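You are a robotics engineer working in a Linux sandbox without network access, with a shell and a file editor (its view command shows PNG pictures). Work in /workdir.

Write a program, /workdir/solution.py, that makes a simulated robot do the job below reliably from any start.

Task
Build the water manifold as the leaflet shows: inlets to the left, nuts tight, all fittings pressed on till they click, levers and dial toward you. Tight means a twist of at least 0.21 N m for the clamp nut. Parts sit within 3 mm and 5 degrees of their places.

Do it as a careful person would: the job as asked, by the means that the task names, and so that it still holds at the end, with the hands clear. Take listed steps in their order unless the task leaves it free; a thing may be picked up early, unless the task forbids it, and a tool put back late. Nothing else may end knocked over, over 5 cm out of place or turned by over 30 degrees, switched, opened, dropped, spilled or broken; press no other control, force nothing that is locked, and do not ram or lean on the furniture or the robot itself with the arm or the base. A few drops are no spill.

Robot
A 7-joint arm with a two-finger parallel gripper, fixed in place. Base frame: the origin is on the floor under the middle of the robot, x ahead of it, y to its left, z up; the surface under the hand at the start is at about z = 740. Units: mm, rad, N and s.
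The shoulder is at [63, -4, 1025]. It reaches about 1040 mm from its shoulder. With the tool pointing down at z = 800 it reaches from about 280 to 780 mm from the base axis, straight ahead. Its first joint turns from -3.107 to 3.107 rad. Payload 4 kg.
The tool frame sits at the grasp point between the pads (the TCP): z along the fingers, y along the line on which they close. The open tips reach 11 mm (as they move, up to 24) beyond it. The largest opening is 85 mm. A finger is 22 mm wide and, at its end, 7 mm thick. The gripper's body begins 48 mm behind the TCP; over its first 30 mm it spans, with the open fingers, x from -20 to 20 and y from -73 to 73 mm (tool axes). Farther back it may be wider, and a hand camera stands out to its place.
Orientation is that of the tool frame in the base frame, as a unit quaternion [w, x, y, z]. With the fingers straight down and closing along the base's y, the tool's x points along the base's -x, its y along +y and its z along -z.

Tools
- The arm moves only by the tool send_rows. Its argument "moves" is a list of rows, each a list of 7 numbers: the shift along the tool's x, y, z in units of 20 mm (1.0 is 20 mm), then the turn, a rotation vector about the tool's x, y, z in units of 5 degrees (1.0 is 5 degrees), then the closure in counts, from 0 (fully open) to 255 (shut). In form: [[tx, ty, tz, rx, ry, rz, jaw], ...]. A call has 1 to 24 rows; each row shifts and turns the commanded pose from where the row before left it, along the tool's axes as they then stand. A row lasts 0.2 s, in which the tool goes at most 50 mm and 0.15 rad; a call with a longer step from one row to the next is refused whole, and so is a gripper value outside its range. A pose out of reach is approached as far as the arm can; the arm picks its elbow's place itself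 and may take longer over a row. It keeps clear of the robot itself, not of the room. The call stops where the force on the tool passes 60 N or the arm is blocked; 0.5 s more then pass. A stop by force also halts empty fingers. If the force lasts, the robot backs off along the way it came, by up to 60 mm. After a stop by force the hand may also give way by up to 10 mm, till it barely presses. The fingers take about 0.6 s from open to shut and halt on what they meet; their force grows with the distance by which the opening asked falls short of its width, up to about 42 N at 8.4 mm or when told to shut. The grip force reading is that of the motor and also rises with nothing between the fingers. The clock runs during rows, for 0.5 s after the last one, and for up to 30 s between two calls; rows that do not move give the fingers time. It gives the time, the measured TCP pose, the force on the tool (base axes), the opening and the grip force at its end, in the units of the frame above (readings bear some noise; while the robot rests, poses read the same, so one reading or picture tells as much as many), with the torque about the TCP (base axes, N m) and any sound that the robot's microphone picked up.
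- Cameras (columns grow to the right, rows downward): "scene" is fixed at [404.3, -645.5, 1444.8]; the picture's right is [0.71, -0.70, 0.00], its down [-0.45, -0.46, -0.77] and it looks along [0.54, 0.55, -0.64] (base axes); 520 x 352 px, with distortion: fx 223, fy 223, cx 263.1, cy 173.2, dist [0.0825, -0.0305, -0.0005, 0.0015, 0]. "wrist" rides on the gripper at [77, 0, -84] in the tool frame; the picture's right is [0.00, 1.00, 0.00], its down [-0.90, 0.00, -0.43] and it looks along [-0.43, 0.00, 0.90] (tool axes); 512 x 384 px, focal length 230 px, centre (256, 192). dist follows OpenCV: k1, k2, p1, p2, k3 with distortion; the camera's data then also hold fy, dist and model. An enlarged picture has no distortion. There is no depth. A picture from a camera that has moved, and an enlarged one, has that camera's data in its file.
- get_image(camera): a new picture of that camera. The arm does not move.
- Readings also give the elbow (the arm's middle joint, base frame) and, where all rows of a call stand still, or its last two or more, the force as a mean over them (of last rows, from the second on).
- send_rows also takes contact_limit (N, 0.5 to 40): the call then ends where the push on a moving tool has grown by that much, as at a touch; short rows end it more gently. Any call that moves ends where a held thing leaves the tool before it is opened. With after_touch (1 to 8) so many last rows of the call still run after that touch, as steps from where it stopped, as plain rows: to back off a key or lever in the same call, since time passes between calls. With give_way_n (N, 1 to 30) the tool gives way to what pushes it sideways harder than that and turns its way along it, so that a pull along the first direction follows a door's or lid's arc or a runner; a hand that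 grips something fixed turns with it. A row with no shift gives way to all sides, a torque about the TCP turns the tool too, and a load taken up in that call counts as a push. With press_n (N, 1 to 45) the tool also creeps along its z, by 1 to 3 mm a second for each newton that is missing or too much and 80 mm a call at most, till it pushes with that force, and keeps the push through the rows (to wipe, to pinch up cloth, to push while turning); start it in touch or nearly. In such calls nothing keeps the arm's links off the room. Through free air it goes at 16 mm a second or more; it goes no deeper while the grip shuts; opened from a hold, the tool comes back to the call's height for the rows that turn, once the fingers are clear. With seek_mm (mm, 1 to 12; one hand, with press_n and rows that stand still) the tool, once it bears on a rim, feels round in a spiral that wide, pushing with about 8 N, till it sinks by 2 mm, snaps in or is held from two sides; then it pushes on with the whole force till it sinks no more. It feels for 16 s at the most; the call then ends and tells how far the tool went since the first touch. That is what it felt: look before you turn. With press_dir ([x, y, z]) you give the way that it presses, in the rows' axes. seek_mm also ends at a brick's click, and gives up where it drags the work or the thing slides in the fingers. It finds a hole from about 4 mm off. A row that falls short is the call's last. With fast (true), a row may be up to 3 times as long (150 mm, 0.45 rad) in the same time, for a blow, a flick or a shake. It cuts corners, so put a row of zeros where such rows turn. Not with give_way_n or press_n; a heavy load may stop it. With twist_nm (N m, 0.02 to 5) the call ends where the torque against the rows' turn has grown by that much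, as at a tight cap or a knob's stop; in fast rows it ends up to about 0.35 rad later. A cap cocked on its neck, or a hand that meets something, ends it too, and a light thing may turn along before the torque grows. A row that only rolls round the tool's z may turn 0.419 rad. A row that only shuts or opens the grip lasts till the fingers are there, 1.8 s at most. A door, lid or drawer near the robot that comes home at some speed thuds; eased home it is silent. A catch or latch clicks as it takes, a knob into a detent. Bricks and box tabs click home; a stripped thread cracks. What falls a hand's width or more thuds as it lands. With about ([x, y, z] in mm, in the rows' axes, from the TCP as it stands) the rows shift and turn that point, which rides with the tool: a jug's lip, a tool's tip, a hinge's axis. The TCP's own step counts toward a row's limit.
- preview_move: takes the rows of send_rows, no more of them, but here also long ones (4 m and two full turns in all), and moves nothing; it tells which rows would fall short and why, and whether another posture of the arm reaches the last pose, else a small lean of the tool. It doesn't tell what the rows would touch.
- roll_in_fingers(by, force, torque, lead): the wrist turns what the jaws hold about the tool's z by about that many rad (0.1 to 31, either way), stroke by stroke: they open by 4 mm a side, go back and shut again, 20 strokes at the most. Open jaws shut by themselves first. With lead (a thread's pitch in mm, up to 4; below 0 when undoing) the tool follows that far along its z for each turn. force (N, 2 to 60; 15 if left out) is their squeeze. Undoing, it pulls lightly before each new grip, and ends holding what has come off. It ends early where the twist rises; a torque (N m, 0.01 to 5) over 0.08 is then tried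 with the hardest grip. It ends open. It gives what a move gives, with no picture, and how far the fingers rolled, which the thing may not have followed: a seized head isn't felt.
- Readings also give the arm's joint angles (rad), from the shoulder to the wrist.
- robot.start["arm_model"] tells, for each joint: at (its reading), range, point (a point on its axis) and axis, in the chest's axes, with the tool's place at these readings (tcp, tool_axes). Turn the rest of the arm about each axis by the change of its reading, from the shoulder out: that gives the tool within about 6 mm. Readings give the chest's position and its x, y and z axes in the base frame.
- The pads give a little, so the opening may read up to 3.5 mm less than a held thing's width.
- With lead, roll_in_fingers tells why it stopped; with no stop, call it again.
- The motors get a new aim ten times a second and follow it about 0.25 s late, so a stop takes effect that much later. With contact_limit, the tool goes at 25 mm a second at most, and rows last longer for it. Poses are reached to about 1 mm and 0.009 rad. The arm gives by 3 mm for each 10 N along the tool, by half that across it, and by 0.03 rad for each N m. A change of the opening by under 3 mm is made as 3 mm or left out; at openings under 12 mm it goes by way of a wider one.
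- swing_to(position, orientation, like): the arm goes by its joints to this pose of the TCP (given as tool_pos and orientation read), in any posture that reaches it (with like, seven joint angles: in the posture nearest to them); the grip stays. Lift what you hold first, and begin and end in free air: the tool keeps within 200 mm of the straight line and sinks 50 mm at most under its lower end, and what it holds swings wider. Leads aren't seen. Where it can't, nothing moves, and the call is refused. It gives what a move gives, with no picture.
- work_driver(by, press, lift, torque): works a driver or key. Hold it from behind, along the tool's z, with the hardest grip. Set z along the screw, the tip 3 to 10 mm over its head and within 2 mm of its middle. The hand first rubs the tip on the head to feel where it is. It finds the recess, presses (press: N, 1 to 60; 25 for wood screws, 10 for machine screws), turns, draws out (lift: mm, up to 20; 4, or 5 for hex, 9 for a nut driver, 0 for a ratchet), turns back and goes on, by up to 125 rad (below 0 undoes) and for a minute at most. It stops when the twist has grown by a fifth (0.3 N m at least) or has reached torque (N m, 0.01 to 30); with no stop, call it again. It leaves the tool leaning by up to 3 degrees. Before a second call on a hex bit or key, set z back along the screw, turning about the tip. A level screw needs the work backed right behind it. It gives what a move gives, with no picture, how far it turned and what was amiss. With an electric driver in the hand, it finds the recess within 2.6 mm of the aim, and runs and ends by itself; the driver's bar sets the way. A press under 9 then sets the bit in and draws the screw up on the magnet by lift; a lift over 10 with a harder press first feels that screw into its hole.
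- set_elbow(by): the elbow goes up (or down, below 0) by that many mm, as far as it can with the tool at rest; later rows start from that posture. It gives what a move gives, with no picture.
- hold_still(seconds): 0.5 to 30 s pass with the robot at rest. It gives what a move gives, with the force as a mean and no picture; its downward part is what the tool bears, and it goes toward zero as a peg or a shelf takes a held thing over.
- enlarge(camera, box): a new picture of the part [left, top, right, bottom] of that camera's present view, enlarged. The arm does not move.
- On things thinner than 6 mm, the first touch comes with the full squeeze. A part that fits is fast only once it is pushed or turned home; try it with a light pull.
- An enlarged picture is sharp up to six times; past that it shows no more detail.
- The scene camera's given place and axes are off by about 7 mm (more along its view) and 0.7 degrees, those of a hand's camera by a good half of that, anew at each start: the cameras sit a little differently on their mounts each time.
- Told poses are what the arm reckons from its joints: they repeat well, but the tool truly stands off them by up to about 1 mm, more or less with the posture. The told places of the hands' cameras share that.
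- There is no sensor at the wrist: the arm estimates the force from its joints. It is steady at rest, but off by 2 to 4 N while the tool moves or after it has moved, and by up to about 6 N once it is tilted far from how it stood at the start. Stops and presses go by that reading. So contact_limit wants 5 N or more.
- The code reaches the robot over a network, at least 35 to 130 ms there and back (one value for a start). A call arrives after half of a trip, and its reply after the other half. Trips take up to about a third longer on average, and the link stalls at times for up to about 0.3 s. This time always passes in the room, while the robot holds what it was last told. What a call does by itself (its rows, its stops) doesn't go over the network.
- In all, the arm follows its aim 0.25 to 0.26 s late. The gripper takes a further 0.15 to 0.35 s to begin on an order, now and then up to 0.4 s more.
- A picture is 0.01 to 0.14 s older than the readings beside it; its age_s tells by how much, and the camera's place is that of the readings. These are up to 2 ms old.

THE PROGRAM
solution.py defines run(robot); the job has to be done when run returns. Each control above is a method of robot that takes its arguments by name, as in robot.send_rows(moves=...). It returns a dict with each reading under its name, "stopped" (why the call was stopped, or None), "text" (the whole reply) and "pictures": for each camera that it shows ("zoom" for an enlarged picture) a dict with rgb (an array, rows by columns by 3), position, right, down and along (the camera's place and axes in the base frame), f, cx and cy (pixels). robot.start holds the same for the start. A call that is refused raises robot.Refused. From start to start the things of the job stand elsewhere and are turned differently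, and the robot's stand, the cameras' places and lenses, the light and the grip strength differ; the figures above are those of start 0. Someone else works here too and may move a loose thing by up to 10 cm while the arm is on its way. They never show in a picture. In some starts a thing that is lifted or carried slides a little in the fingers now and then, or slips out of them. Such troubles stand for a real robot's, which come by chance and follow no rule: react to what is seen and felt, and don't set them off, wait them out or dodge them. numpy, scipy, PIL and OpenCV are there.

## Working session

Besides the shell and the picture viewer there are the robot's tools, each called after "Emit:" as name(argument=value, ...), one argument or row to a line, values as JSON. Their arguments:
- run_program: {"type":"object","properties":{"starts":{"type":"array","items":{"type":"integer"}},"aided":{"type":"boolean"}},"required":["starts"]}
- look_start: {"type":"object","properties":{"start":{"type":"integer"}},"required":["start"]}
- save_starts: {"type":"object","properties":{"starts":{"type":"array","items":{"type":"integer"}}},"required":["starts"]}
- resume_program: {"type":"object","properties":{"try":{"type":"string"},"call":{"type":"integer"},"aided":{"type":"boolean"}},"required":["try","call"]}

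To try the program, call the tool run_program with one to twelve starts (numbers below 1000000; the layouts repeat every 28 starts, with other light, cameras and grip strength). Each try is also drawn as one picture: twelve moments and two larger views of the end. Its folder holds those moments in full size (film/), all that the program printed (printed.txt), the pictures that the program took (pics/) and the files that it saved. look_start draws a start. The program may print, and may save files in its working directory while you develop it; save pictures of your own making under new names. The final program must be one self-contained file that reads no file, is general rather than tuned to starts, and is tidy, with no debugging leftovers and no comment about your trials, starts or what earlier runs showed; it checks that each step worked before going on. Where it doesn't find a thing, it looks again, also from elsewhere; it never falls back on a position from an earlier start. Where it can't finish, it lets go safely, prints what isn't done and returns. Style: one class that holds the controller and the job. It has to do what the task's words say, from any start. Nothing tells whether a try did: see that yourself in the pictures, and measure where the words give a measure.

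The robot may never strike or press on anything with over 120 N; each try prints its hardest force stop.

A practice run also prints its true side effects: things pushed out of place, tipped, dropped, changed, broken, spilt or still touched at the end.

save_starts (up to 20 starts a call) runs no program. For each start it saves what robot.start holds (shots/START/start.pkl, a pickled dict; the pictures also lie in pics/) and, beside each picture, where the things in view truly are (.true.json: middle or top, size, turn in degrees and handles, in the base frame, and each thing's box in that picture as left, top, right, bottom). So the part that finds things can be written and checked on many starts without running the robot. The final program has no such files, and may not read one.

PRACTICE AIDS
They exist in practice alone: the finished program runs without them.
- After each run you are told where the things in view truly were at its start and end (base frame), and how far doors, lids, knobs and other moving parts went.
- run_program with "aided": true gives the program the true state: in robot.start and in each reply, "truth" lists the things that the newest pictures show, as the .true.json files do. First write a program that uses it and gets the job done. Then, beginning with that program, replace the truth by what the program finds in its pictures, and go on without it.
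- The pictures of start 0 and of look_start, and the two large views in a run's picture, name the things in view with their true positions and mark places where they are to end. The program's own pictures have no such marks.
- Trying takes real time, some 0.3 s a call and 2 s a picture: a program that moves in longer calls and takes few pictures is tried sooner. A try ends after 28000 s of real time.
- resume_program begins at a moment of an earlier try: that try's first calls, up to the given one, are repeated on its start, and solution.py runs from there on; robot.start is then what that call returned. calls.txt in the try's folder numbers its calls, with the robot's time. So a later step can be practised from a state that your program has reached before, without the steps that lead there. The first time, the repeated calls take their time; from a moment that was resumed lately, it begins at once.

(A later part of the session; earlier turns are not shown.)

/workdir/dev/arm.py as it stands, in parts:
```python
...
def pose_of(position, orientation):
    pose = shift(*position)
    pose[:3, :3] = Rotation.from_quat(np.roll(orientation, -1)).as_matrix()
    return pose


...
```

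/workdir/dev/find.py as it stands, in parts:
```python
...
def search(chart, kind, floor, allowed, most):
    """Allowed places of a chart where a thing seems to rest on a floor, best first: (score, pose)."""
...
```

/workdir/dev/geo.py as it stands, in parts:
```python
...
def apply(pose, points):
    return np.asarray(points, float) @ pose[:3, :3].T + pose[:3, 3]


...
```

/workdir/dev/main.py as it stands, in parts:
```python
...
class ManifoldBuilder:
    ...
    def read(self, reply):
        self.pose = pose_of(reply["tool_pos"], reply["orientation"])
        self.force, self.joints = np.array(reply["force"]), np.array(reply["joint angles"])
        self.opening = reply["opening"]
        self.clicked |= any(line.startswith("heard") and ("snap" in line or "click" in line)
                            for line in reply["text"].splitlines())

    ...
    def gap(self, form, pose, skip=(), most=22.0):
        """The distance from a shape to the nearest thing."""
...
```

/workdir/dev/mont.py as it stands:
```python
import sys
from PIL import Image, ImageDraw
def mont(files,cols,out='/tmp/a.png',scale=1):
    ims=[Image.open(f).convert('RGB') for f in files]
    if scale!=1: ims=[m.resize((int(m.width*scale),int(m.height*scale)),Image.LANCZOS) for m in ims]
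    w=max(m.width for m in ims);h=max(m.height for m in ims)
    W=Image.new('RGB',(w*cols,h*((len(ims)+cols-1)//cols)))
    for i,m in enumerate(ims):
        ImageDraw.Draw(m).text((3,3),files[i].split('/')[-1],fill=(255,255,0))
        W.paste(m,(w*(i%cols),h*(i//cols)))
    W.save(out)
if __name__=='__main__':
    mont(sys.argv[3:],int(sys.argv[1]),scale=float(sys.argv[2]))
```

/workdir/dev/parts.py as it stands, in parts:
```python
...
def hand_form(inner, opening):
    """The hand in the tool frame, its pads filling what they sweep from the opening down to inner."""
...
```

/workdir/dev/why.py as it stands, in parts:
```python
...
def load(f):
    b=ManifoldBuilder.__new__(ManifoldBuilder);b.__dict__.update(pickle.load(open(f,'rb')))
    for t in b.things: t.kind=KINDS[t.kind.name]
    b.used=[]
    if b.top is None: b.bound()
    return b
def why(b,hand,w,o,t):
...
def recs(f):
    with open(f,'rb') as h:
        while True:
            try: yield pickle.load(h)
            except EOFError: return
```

```bash
cd /workdir; for s in 2 4; do echo "-- $s"; grep -v 'find\|plan' runs/025_start$s/log.txt | cut -c1-130 | grep -v ' aim ' | head -14; done; echo -- 3;  grep -v 'elbow' runs/025_start3/log.txt | cut -c1-150 | sed -n '2,3p;5p;12,20p'; grep -h elbow runs/025_start5/log.txt | head -4
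```

```text
-- 2
#37 58s p20 calibrate 0.36 [-6.0 2.5 2.3 -0.3 -0.1 -0.0 -6.3 4.5 0.1] 0.71 8
#37 58s p20 == step 0 red bar cpu 13.37
#44 74s p21 pick red bar 25.90 [-0.3 -0.3 -0.5 0.2 0.2 0.5]
#50 82s p22 grasp red bar [-1.2 0.6 2.2 -0.1 0.7 0.1] 0.73
#56 90s p22 enter red bar (0 0) 12.18 21.70 [-0.7 -1.2] [1.9 1.2 -0.1]
#59 92s p23 grasp red bar [-0.0 0.4 -0.2 -0.6 3.6 0.2] 0.68
#65 100s p23 enter red bar (0 0) 3.86 21.70 [0.0 -0.1] [0.6 -1.2 0.6]
#68 102s p24 grasp red bar [-0.9 0.1 -1.5 -0.4 -0.7 -0.2] 0.76
#71 107s p24 enter red bar (-1 0) 8.82 21.70 [-0.1 0.9] [-2.3 3.1 -0.1]
#74 109s p25 grasp red bar [-0.3 0.2 -0.0 0.0 0.4 -0.1] 0.77
#80 116s p25 enter red bar (0 1) 9.08 21.70 [-0.0 -0.5] [0.4 0.5 1.0]
#83 119s p26 grasp red bar [-0.3 -0.2 -0.2 -0.0 0.4 -0.1] 0.75
#89 126s p26 enter red bar (0 -1) 1.05 21.70 [-0.6 -0.2] [-1.1 -0.4 -2.6]
#92 128s p27 grasp red bar [0.8 0.1 0.2 0.3 -1.3 0.3] 0.74
-- 4
#24 34s p15 elbow 1.66 [0.5 0.6 -0.6 1.6 0.4 1.1 1.3]
#25 36s p15 elbow 1.68 [0.8 0.5 -0.1 1.6 0.0 1.1 1.5]
#32 46s p18 elbow 0.49 [1.4 0.6 0.8 1.6 -0.5 1.2 -1.2]
#33 48s p18 elbow 0.94 [1.2 0.5 0.5 1.6 -0.3 1.1 -1.3]
#41 59s p20 calibrate 0.06 [4.1 0.4 2.3 -0.3 0.4 -0.1 -4.8 -7.2 0.1] 0.70 7
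#41 59s p20 == step 0 red bar cpu 13.86
#50 77s p21 pick red bar 25.90 [0.6 0.1 -0.1 0.4 -0.0 0.4]
#55 83s p22 grasp red bar [-0.6 0.6 0.8 -1.0 -0.6 0.2] 0.76
#61 91s p22 enter red bar (0 0) 11.48 21.70 [-0.6 0.6] [-0.3 1.0 1.6]
#64 93s p23 grasp red bar [-0.7 0.4 0.3 -0.6 1.9 -0.1] 0.78
#71 101s p23 enter red bar (0 0) 7.98 21.70 [-0.5 -0.4] [-0.9 0.2 -1.1]
#74 103s p24 grasp red bar [-0.3 0.0 -0.1 -0.0 0.5 -0.3] 0.80
#80 111s p24 enter red bar (-1 0) 10.35 21.70 [0.1 -0.3] [0.2 -0.3 2.7]
#83 113s p25 grasp red bar [-0.4 0.2 -0.1 0.0 0.5 -0.1] 0.75
-- 3
#23 26s p15 find red bar ((0.61 0.66) (0.42 0.47) (0.39 0.40) (0.34 0.33) (0.30 0.25) (0.32 0.17))
#23 26s p15 find blue bar ((0.50 0.60) (0.35 0.36) (0.32 0.37) (0.31 0.30) (0.27 0.23))
#40 60s p20 calibrate -0.54 [-0.1 -1.5 -2.0 0.0 0.0 -0.1 0.4 -1.1 0.1] 0.68 7
#40 60s p20 == step 0 red bar cpu 12.87
#40 60s p20 plan red bar [624.9 -49.0 762.0] mount yaw -89 lean 0 w 40 q [0.5 -0.3 0.8 -1.3]
#42 68s p21 LOST red bar [624.9 -49.0 762.0] 0.53 True
#42 68s p21 find red bar ((0.28 0.62) (0.26 0.50) (0.22 0.41))
#42 68s p21 TROUBLE InterruptedError() ((do_step 1546) (advance 1519) (watch 1101))
#48 76s p24 find red bar ((0.65 0.67) (0.43 0.33) (0.41 0.33) (0.36 0.28) (0.35 0.29) (0.28 0.12))
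#48 76s p24 plan red bar [625.6 -47.7 762.0] mount yaw -89 lean 0 w 40 q [0.1 -0.1 1.0 0.1]
#50 81s p25 LOST red bar [625.6 -47.7 762.0] 0.54 True
#50 81s p25 find red bar ((0.50 0.56) (0.40 0.54) (0.34 0.58) (0.39 0.28) (0.30 0.34) (0.35 0.25))
#30 46s p18 elbow 0.78 [0.6 0.4 0.6 1.8 -0.2 1.0 -1.3]
#31 48s p18 elbow 0.69 [0.3 0.3 0.3 1.8 -0.1 1.0 -1.4]
#41 72s p20 elbow 1.54 [1.2 0.2 -0.6 1.6 0.3 1.0 -0.3]
#42 73s p20 elbow 1.48 [1.2 0.2 -0.6 1.6 0.3 1.0 -0.3]
```

```bash
cd /workdir; echo "-- 1"; grep 'TROUB\|DROP\|LOST\|BLOCK\|NOPATH' runs/025_start1/log.txt | cut -c1-130; sed -n '/step 11/,$p' runs/025_start1/log.txt | grep 'plan\|pick\|enter\|aim\|press' | cut -c1-120 | head -12; echo "-- 5"; grep 'TROUB\|DROP\|LOST\|BLOCK\|NOPATH' runs/025_start5/log.txt | cut -c1-130; echo "-- 6"; grep 'TROUB\|DROP\|LOST\|BLOCK\|NOPATH' runs/025_start6/log.txt | cut -c1-130 | grep -v 'TROUB.*watch' | head -20;  sed -n '/step 17/,$p' runs/025_start6/log.txt | cut -c1-140 | head -7
```

```text
-- 1
#148 188s p31 TROUBLE InterruptedError() ((do_step 1546) (advance 1530) (put_in 1487) (enter 1396))
#264 324s p46 LOST nut [687.0 -434.9 755.1] 0.51 False
#264 324s p46 LOST cap [549.8 -516.1 752.1] 0.55 False
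#264 324s p46 TROUBLE InterruptedError() ((do_step 1546) (advance 1519) (watch 1101))
#286 348s p54 TROUBLE InterruptedError() ((do_step 1546) (advance 1526) (pick 1305))
#290 351s p56 LOST strap [605.7 -532.8 744.6] 0.00 True
#290 351s p56 TROUBLE InterruptedError() ((do_step 1546) (advance 1519) (watch 1101))
#830 1407s p153 LOST cap [592.7 -488.0 752.1] 0.25 False
#830 1407s p153 TROUBLE InterruptedError() ((do_step 1546) (advance 1519) (watch 1101))
#901 1486s p193 TROUBLE InterruptedError() ((do_step 1546) (advance 1528) (put_down 1328))
#902 1488s p193 TROUBLE RuntimeError('there is no room to set the cap down') ((build 1569) (do_step 1544) (put_aside 1346))
#827 1402s p151 plan blue valve [607.8 -449.1 750.1] (to [508.0 -269.5 752.1] lying) yaw 63 lean 0 w 73 q [-0.0 -0.0 1.1
#885 1460s p189 plan cap [667.2 378.0 752.5] (to [480.0 320.0 739.6] up) yaw 0 lean 14 w 40 q [0.9 -0.2 1.0 0.3]
#889 1471s p191 plan cap [667.6 379.5 752.5] (to [480.0 320.0 739.6] up) yaw -2 lean 14 w 40 q [0.5 -0.3 1.0 -0.5]
#894 1478s p191 pick cap 24.80 [-0.6 -0.0 -0.1 0.3 -0.2 -0.3]
-- 5
#363 821s p114 LOST cap [443.0 270.9 752.3] 0.20 False
#363 821s p114 TROUBLE InterruptedError() ((do_step 1546) (advance 1519) (watch 1101))
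#402 870s p123 DROP red valve [591.9 309.2 864.6]
#402 870s p123 TROUBLE InterruptedError() ((move 794) (send 784) (<genexpr> 784) (call 767))
#531 1049s p146 DROP red valve [450.3 346.4 866.9]
#531 1049s p146 TROUBLE InterruptedError() ((move 794) (send 784) (<genexpr> 784) (call 767))
#763 1357s p189 LOST cap [309.5 176.0 752.3] 0.54 True
#763 1357s p189 TROUBLE InterruptedError() ((do_step 1546) (advance 1519) (watch 1101))
#788 1396s p195 LOST cap [480.0 360.0 752.3] 0.15 True
#788 1396s p195 TROUBLE InterruptedError() ((do_step 1546) (advance 1519) (watch 1101))
#822 1445s p204 LOST cap [540.0 360.0 752.7] 0.14 True
#822 1445s p204 TROUBLE InterruptedError() ((do_step 1546) (advance 1519) (watch 1101))
-- 6
#282 759s p70 BLOCKED [-1.6 -2.8 -5.2 -0.3 0.4 0.5]
#282 759s p70 TROUBLE InterruptedError() ((do_step 1546) (advance 1526) (pick 1300))
#291 769s p72 BLOCKED [-2.1 -1.8 -5.8 0.1 0.3 0.3]
#291 769s p72 TROUBLE InterruptedError() ((do_step 1546) (advance 1526) (pick 1300))
#300 780s p74 BLOCKED [-1.5 -1.4 -7.8 -0.3 0.1 0.0]
#300 780s p74 TROUBLE InterruptedError() ((do_step 1546) (advance 1526) (pick 1300))
#306 787s p76 BLOCKED [-1.8 -1.7 -6.7 -0.2 0.1 -0.0]
#306 787s p76 TROUBLE InterruptedError() ((do_step 1546) (advance 1526) (pick 1300))
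#314 797s p78 BLOCKED [-2.2 -1.4 -5.3 -0.3 0.1 0.2]
#314 797s p78 TROUBLE InterruptedError() ((do_step 1546) (advance 1526) (pick 1300))
#321 805s p80 BLOCKED [-1.6 -1.4 -5.7 -0.5 0.4 0.1]
#321 805s p80 TROUBLE InterruptedError() ((do_step 1546) (advance 1526) (pick 1300))
#330 816s p82 BLOCKED [-2.8 -1.3 -2.5 -0.5 0.3 -0.2]
#330 816s p82 TROUBLE InterruptedError() ((do_step 1546) (advance 1526) (pick 1300))
#339 826s p84 BLOCKED [-1.6 -1.5 -3.3 0.0 0.5 0.2]
#339 826s p84 TROUBLE InterruptedError() ((do_step 1546) (advance 1526) (pick 1300))
#349 838s p86 BLOCKED [-1.8 -1.8 -2.1 -0.3 0.4 0.3]
#349 838s p86 TROUBLE InterruptedError() ((do_step 1546) (advance 1526) (pick 1300))
#1158 1977s p224 BLOCKED [-0.1 0.1 -42.9 -0.5 -0.1 0.1]
#1158 1977s p224 TROUBLE InterruptedError() ((do_step 1546) (advance 1526) (pick 1300))
#1148 1967s p220 == step 17 gauge cpu 58.11
#1148 1967s p220 plan gauge [399.8 199.1 750.8] (to [540.0 200.0 739.5] up) yaw 142 lean 35 w 47 q [-0.3 0.1 1.1 1.5]
#1151 1970s p222 plan gauge [398.6 200.8 750.7] (to [600.0 180.0 739.5] up) yaw 130 lean 35 w 47 q [-0.0 0.8 0.9 0.7]
#1154 1972s p224 plan gauge [399.3 201.0 750.7] (to [600.0 180.0 739.5] up) yaw 130 lean 35 w 47 q [-0.0 0.7 1.0 0.6]
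#1158 1977s p224 BLOCKED [-0.1 0.1 -42.9 -0.5 -0.1 0.1]
#1158 1977s p224 TROUBLE InterruptedError() ((do_step 1546) (advance 1526) (pick 1300))
#1159 1979s p224 plan gauge [399.3 201.0 750.7] (to [600.0 180.0 739.5] up) yaw 130 lean 35 w 47 q [-0.0 0.6 1.1 0.7]
```

```bash
cd /workdir
cat > dev/acc.py <<'E'
# acc.py RUNS : error of watched poses against the start's truth, in the hand's yaw frame
import sys,re,json,numpy as np
N={'red bar':'red manifold bar','blue bar':'blue manifold bar','strap':'clamp strap','red valve':'red push-fit valve','blue valve':'blue push-fit valve','cap':'white stop cap','gauge':'pressure gauge'}
for r in sys.argv[1:]:
    s=int(r.split('start')[1].strip('/'))%28;T=json.load(open(f'/workdir/shots/{s}/pics/000_scene.true.json'));L=open(r+'/log.txt').read().splitlines();E=[];seen=set()
    for a,b in zip(L,L[1:]):
        m=re.search(r'plan (.*?) \[(.*?)\].* yaw (-?\d+) lean (\d+)',a)
        if m and ' pick ' in b and m[1] in N and int(m[4])<20:
            p=np.array(m[2].split(),float);d=[p-t['centre'] for t in T if t['name']==N[m[1]]];d=min(d,key=np.linalg.norm) if d else np.ones(3)*99;y=np.radians(int(m[3]))
            if np.linalg.norm(d[:2])<6: E.append((d[0]*np.cos(y)+d[1]*np.sin(y),-d[0]*np.sin(y)+d[1]*np.cos(y),d[0],d[1]))
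    print(r[-11:],len(E),'tool/world',np.mean(E,0).round(1),np.std(E,0).round(1),[l.split('calibrate')[1] for l in L if 'calibrate' in l][0])
E
python3 dev/acc.py runs/024_start* runs/025_start*; cd runs; python3 ../dev/mont.py 3 0.85 025_start3/fits/0042*redbar*_5*.jpg 025_start2/fits/0050*redbar*7*.jpg 025_start2/fits/0050*board*.jpg 025_start5/fits/0763*cap*54.jpg 025_start5/fits/0788*cap*15.jpg $(ls 025_start6/fits/02[78]*valve* | tail -1)
```

```text
Traceback (most recent call last):
  File "/workdir/dev/acc.py", line 9, in <module>
    p=np.array(m[2].split(),float);d=[p-t['centre'] for t in T if t['name']==N[m[1]]];d=min(d,key=np.linalg.norm) if d else np.ones(3)*99;y=np.radians(int(m[3]))
                                                                  ~^^^^^^^^
TypeError: string indices must be integers, not 'str'
```

View /tmp/a.png

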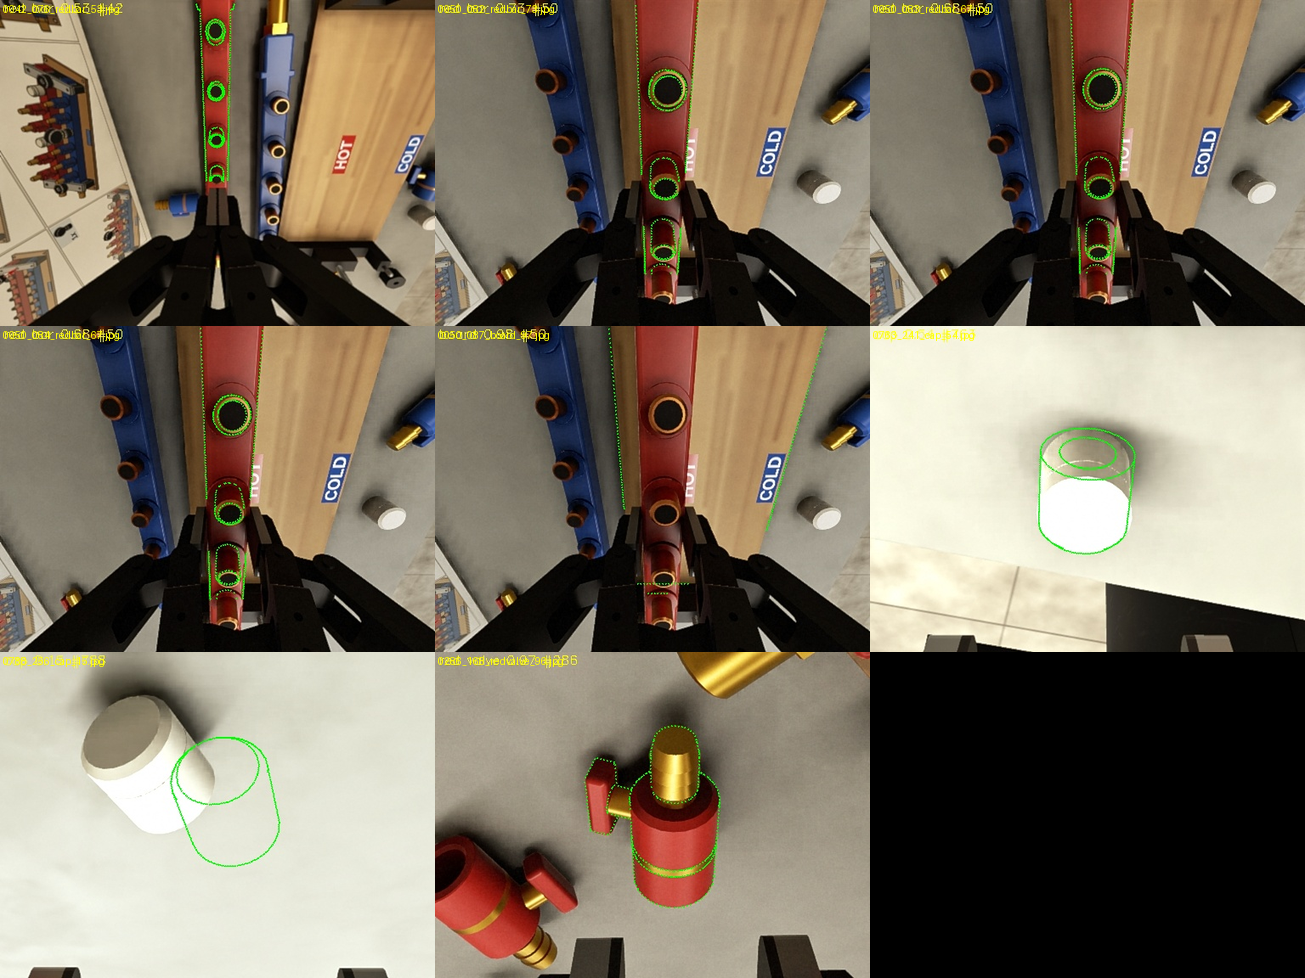

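```bash
cd /workdir; sed -i "s#000_scene.true.json'));#000_scene.true.json'))['things'];#" dev/acc.py; python3 dev/acc.py runs/024_start* runs/025_start*; grep -h 'plan red bar\|aim red bar' runs/025_start[24]/log.txt | cut -c1-90 | awk 'NR<4||(NR>12&&NR<16)'; grep 'enter.*bar\|enter strap' runs/025_start[156]/log.txt | cut -d' ' -f1,4-9 | cut -c15- | tr '\n' ';'; echo; grep -A12 '#262\|#26[3-9] ' runs/025_start6/log.txt | grep plan | head -3 | cut -c1-160; grep -h 'stop\|tool_pos' runs/025_start6/calls.txt | head -3
```

```text
/024_start0 4 tool/world [0.3 1.  1.3 0.5] [0.9 0.4 0.3 0.3]  -0.44 [0.9 -3.2 -1.1 -0.3 0.2 0.2 -0.0 -1.9 -0.3] 0.76 7
024_start19 8 tool/world [ 0.1 -0.5  0.8 -0.6] [0.9 1.6 0.5 1.6]  -0.54 [3.3 -2.2 5.2 -0.5 0.3 0.2 -0.6 -6.3 -0.4] 0.78 7
/025_start1 5 tool/world [-0.2 -0.5 -0.1 -1. ] [0.9 0.8 0.4 0.7]  -0.44 [0.4 -1.3 8.6 -0.1 -0.2 0.2 -0.6 0.9 0.4] 0.72 8
/025_start2 1 tool/world [-1.7  0.2  0.2  1.7] [0. 0. 0. 0.]  0.36 [-6.0 2.5 2.3 -0.3 -0.1 -0.0 -6.3 4.5 0.1] 0.71 8
/025_start3 0 tool/world nan nan  -0.54 [-0.1 -1.5 -2.0 0.0 0.0 -0.1 0.4 -1.1 0.1] 0.68 7
/025_start4 1 tool/world [-1.  -0.8 -1.3  0.1] [0. 0. 0. 0.]  0.06 [4.1 0.4 2.3 -0.3 0.4 -0.1 -4.8 -7.2 0.1] 0.70 7
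/025_start5 13 tool/world [0.8 0.6 0.8 1.2] [1.  0.7 0.4 0.4]  -0.24 [1.4 2.6 3.0 0.1 0.1 -0.0 -1.3 -3.6 -0.1] 0.69 7
/025_start6 11 tool/world [-0.6 -0.  -1.  -0.2] [0.3 0.9 0.2 0.4]  -0.54 [-2.8 -1.4 12.6 0.4 0.3 0.6 3.7 3.7 -0.6] 0.71 8
#37 58s p20 plan red bar [679.3 127.9 762.9] mount yaw -89 lean 0 w 40 q [0.5 -0.3 0.9 -1.
#39 67s p21 plan red bar [678.2 127.7 762.9] mount yaw -89 lean 0 w 40 q [0.5 -0.4 1.3 -1.
#50 82s p22 aim red bar [550.8 101.7 764.2] [0.1 -0.0 -0.0] 0.98
#41 59s p20 plan red bar [486.5 466.6 762.6] mount yaw -45 lean 0 w 40 q [0.5 -0.3 0.9 -1.
#43 68s p21 plan red bar [485.7 466.1 762.6] mount yaw -45 lean 0 w 40 q [0.5 -0.4 1.3 -1.
#55 83s p22 aim red bar [387.9 389.1 763.9] [-0.2 0.1 -0.0] 0.88
1/log.txt:#62 enter red bar (0 0) 10.67;1/log.txt:#71 enter red bar (0 0) 10.00;1/log.txt:#80 enter red bar (-1 0) 9.76;1/log.txt:#87 enter red bar (0 1) 10.16;1/log.txt:#96 enter red bar (0 -1) 5.47;1/log.txt:#108 enter red bar (1 0) 10.41;1/log.txt:#118 enter red bar (-1 1) 8.04;1/log.txt:#128 enter red bar (1 -1) 1.26;1/log.txt:#138 enter red bar (-1 -1) 3.54;1/log.txt:#147 enter red bar (1 1) 10.77;1/log.txt:#175 enter red bar (0 0) 9.69;1/log.txt:#186 enter red bar (0 0) 9.68;1/log.txt:#195 enter red bar (-1 0) 3.43;1/log.txt:#204 enter red bar (0 1) 10.28;1/log.txt:#213 enter red bar (0 -1) 2.32;1/log.txt:#222 enter red bar (1 0) 1.07;1/log.txt:#231 enter red bar (-1 1) 21.80;1/log.txt:#257 enter blue bar (0 0) 21.57;1/log.txt:#317 enter strap (0 0) 25.44 25.20;1/log.txt:#410 enter strap (0 0) 25.93 25.20;5/log.txt:#86 enter red bar (0 0) 9.67;5/log.txt:#95 enter red bar (0 0) 22.51;5/log.txt:#118 enter blue bar (0 0) 21.30;5/log.txt:#149 enter strap (0 0) 25.42 25.20;5/log.txt:#227 enter strap (0 0) 25.19 25.20;6/log.txt:#59 enter red bar (0 0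) 21.30;6/log.txt:#81 enter blue bar (0 0) 21.29;6/log.txt:#106 enter strap (0 0) 25.45 25.20;6/log.txt:#210 enter strap (0 0) 25.36 25.20;
#273 746s p68 plan red valve [176.2 602.6 749.9] (to [526.0 500.0 739.5] up) yaw 3 lean 25 w 20 q [0.5 -0.3 1.2 -2.2]
#276 751s p70 plan red valve [177.0 601.6 749.9] (to [526.0 500.0 739.5] up) yaw 3 lean 25 w 20 q [-0.1 -0.3 1.6 -1.0]
#283 761s p70 plan red valve [177.0 601.6 749.9] (to [526.0 500.0 739.5] up) yaw 3 lean 25 w 20 q [-0.1 -0.3 1.5 -1.0]
numpy/_core/fromnumeric.py:3860: RuntimeWarning: Mean of empty slice.
  return _methods._mean(a, axis=axis, dtype=dtype,
numpy/_core/_methods.py:144: RuntimeWarning: invalid value encountered in scalar divide
  ret = ret.dtype.type(ret / rcount)
numpy/_core/_methods.py:222: RuntimeWarning: Degrees of freedom <= 0 for slice
  ret = _var(a, axis=axis, dtype=dtype, out=out, ddof=ddof,
numpy/_core/_methods.py:180: RuntimeWarning: invalid value encountered in divide
  arrmean = um.true_divide(arrmean, div, out=arrmean,
numpy/_core/_methods.py:214: RuntimeWarning: invalid value encountered in scalar divide
  ret = ret.dtype.type(ret / rcount)
```

```bash
cd /workdir; cat > /tmp/q1.py <<'E'
exec(open('/workdir/dev/why.py').read())
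R=list(recs('/workdir/runs/025_start6/rec.pkl'))
for st,ns in ((6,(279,280,281,282,290,291)),(17,(1156,1157,1158,1159))):
  b=load(f'/workdir/runs/025_start6/state{st}.pkl')
  for n in ns:
    c,a,r=R[n];P=pose_of(r['tool_pos'],r['orientation']);w=int(r['opening']);f=hand_form(w,w)
    near=sorted((round(b.gap(f,P,[y for y in b.things if y is not x]),1),x.kind.name) for x in b.things)[:2]
    print(n,len(a['moves']),a.get('contact_limit'),r['tool_pos'],r['force'],(r['stopped'] or '')[:60],near,'low',(np.array([apply(P,c)[:,2].min() for _,c in f.solids[:6]])-b.table).round(),P[:3,2].round(2))
print(R[1158][2]['joint angles'],R[1158][2]['ft_torque'])
E
timeout 100 python3 /tmp/q1.py; sed -n '/step 17/,$p' runs/025_start6/log.txt | grep 'plan\|BLOCK' | cut -c1-140 | tail -2;  cd runs; python3 ../dev/mont.py 2 1 $(ls 025_start6/fits/115[34]*gauge* | tail -1) $(ls 025_start5/fits/*gauge* | tail -12 | awk 'NR==3||NR==8||NR==12')
```

```text
279 2 None [227.1, 599.3, 813.0] [-1.9, 3.0, -2.0]  [(np.float64(8.9), 'nut'), (np.float64(15.2), 'strap')] low [137. 159. 100. 165. 109.  47.] [-0.42 -0.02 -0.91]
280 2 None [226.2, 598.2, 812.0] [1.6, 2.0, -0.5]  [(np.float64(8.2), 'nut'), (np.float64(14.2), 'strap')] low [135. 158.  97. 163. 107.  46.] [-0.43 -0.03 -0.9 ]
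281 2 None [226.0, 599.2, 811.8] [0.7, 1.3, -0.8]  [(np.float64(9.2), 'nut'), (np.float64(14.3), 'strap')] low [136. 158.  98. 164. 107.  46.] [-0.42 -0.03 -0.91]
282 10 8 [208.0, 600.5, 776.8] [0.1, 3.2, -1.8] stopped in row 10: the force on the tool changed by as much  [(np.float64(2.1), 'red valve'), (np.float64(9.5), 'nut')] low [101. 123.  64. 129.  72.  11.] [-0.42 -0.03 -0.91]
290 2 None [225.9, 598.9, 811.8] [0.6, 2.5, -1.7]  [(np.float64(8.9), 'nut'), (np.float64(14.4), 'strap')] low [136. 158.  98. 164. 107.  46.] [-0.42 -0.03 -0.91]
291 10 8 [207.2, 599.6, 777.4] [0.0, 1.8, -0.6] stopped in row 10: the force on the tool changed by as much  [(np.float64(2.3), 'red valve'), (np.float64(8.4), 'nut')] low [102. 124.  64. 130.  73.  11.] [-0.42 -0.02 -0.91]
1156 3 None [369.6, 240.6, 802.5] [-1.4, 1.9, 0.3]  [(np.float64(5.8), 'blue valve'), (np.float64(15.9), 'strap')] low [111. 144.  66. 130.  91.  39.] [ 0.37 -0.44 -0.82]
1157 2 None [369.5, 242.1, 802.7] [-0.9, 2.0, -0.7]  [(np.float64(4.9), 'blue valve'), (np.float64(15.7), 'strap')] low [111. 144.  66. 130.  91.  39.] [ 0.37 -0.44 -0.82]
1158 11 8 [370.4, 240.9, 801.0] [-1.0, 2.6, 0.3] stopped in row 3: the force on the tool changed by as much a [(np.float64(5.5), 'blue valve'), (np.float64(15.0), 'strap')] low [110. 142.  65. 128.  89.  38.] [ 0.38 -0.43 -0.82]
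1159 6 None [344.4, 271.9, 858.0] [1.4, 3.6, -0.6]  [(22.0, 'blue bar'), (22.0, 'blue valve')] low [167. 200. 122. 186. 146.  94.] [ 0.37 -0.43 -0.82]
[1.122, 0.737, 0.045, 1.946, 0.74, 0.857, 0.579] [-0.29, -0.27, -0.26]
#1297 2119s p262 plan gauge [399.4 200.4 750.1] (to [600.0 180.0 739.5] up) yaw 130 lean 35 w 47 q [-0.2 0.7 1.1 0.6]
#1302 2126s p262 BLOCKED [-0.1 0.2 -37.0 -0.9 0.2 0.2]
```

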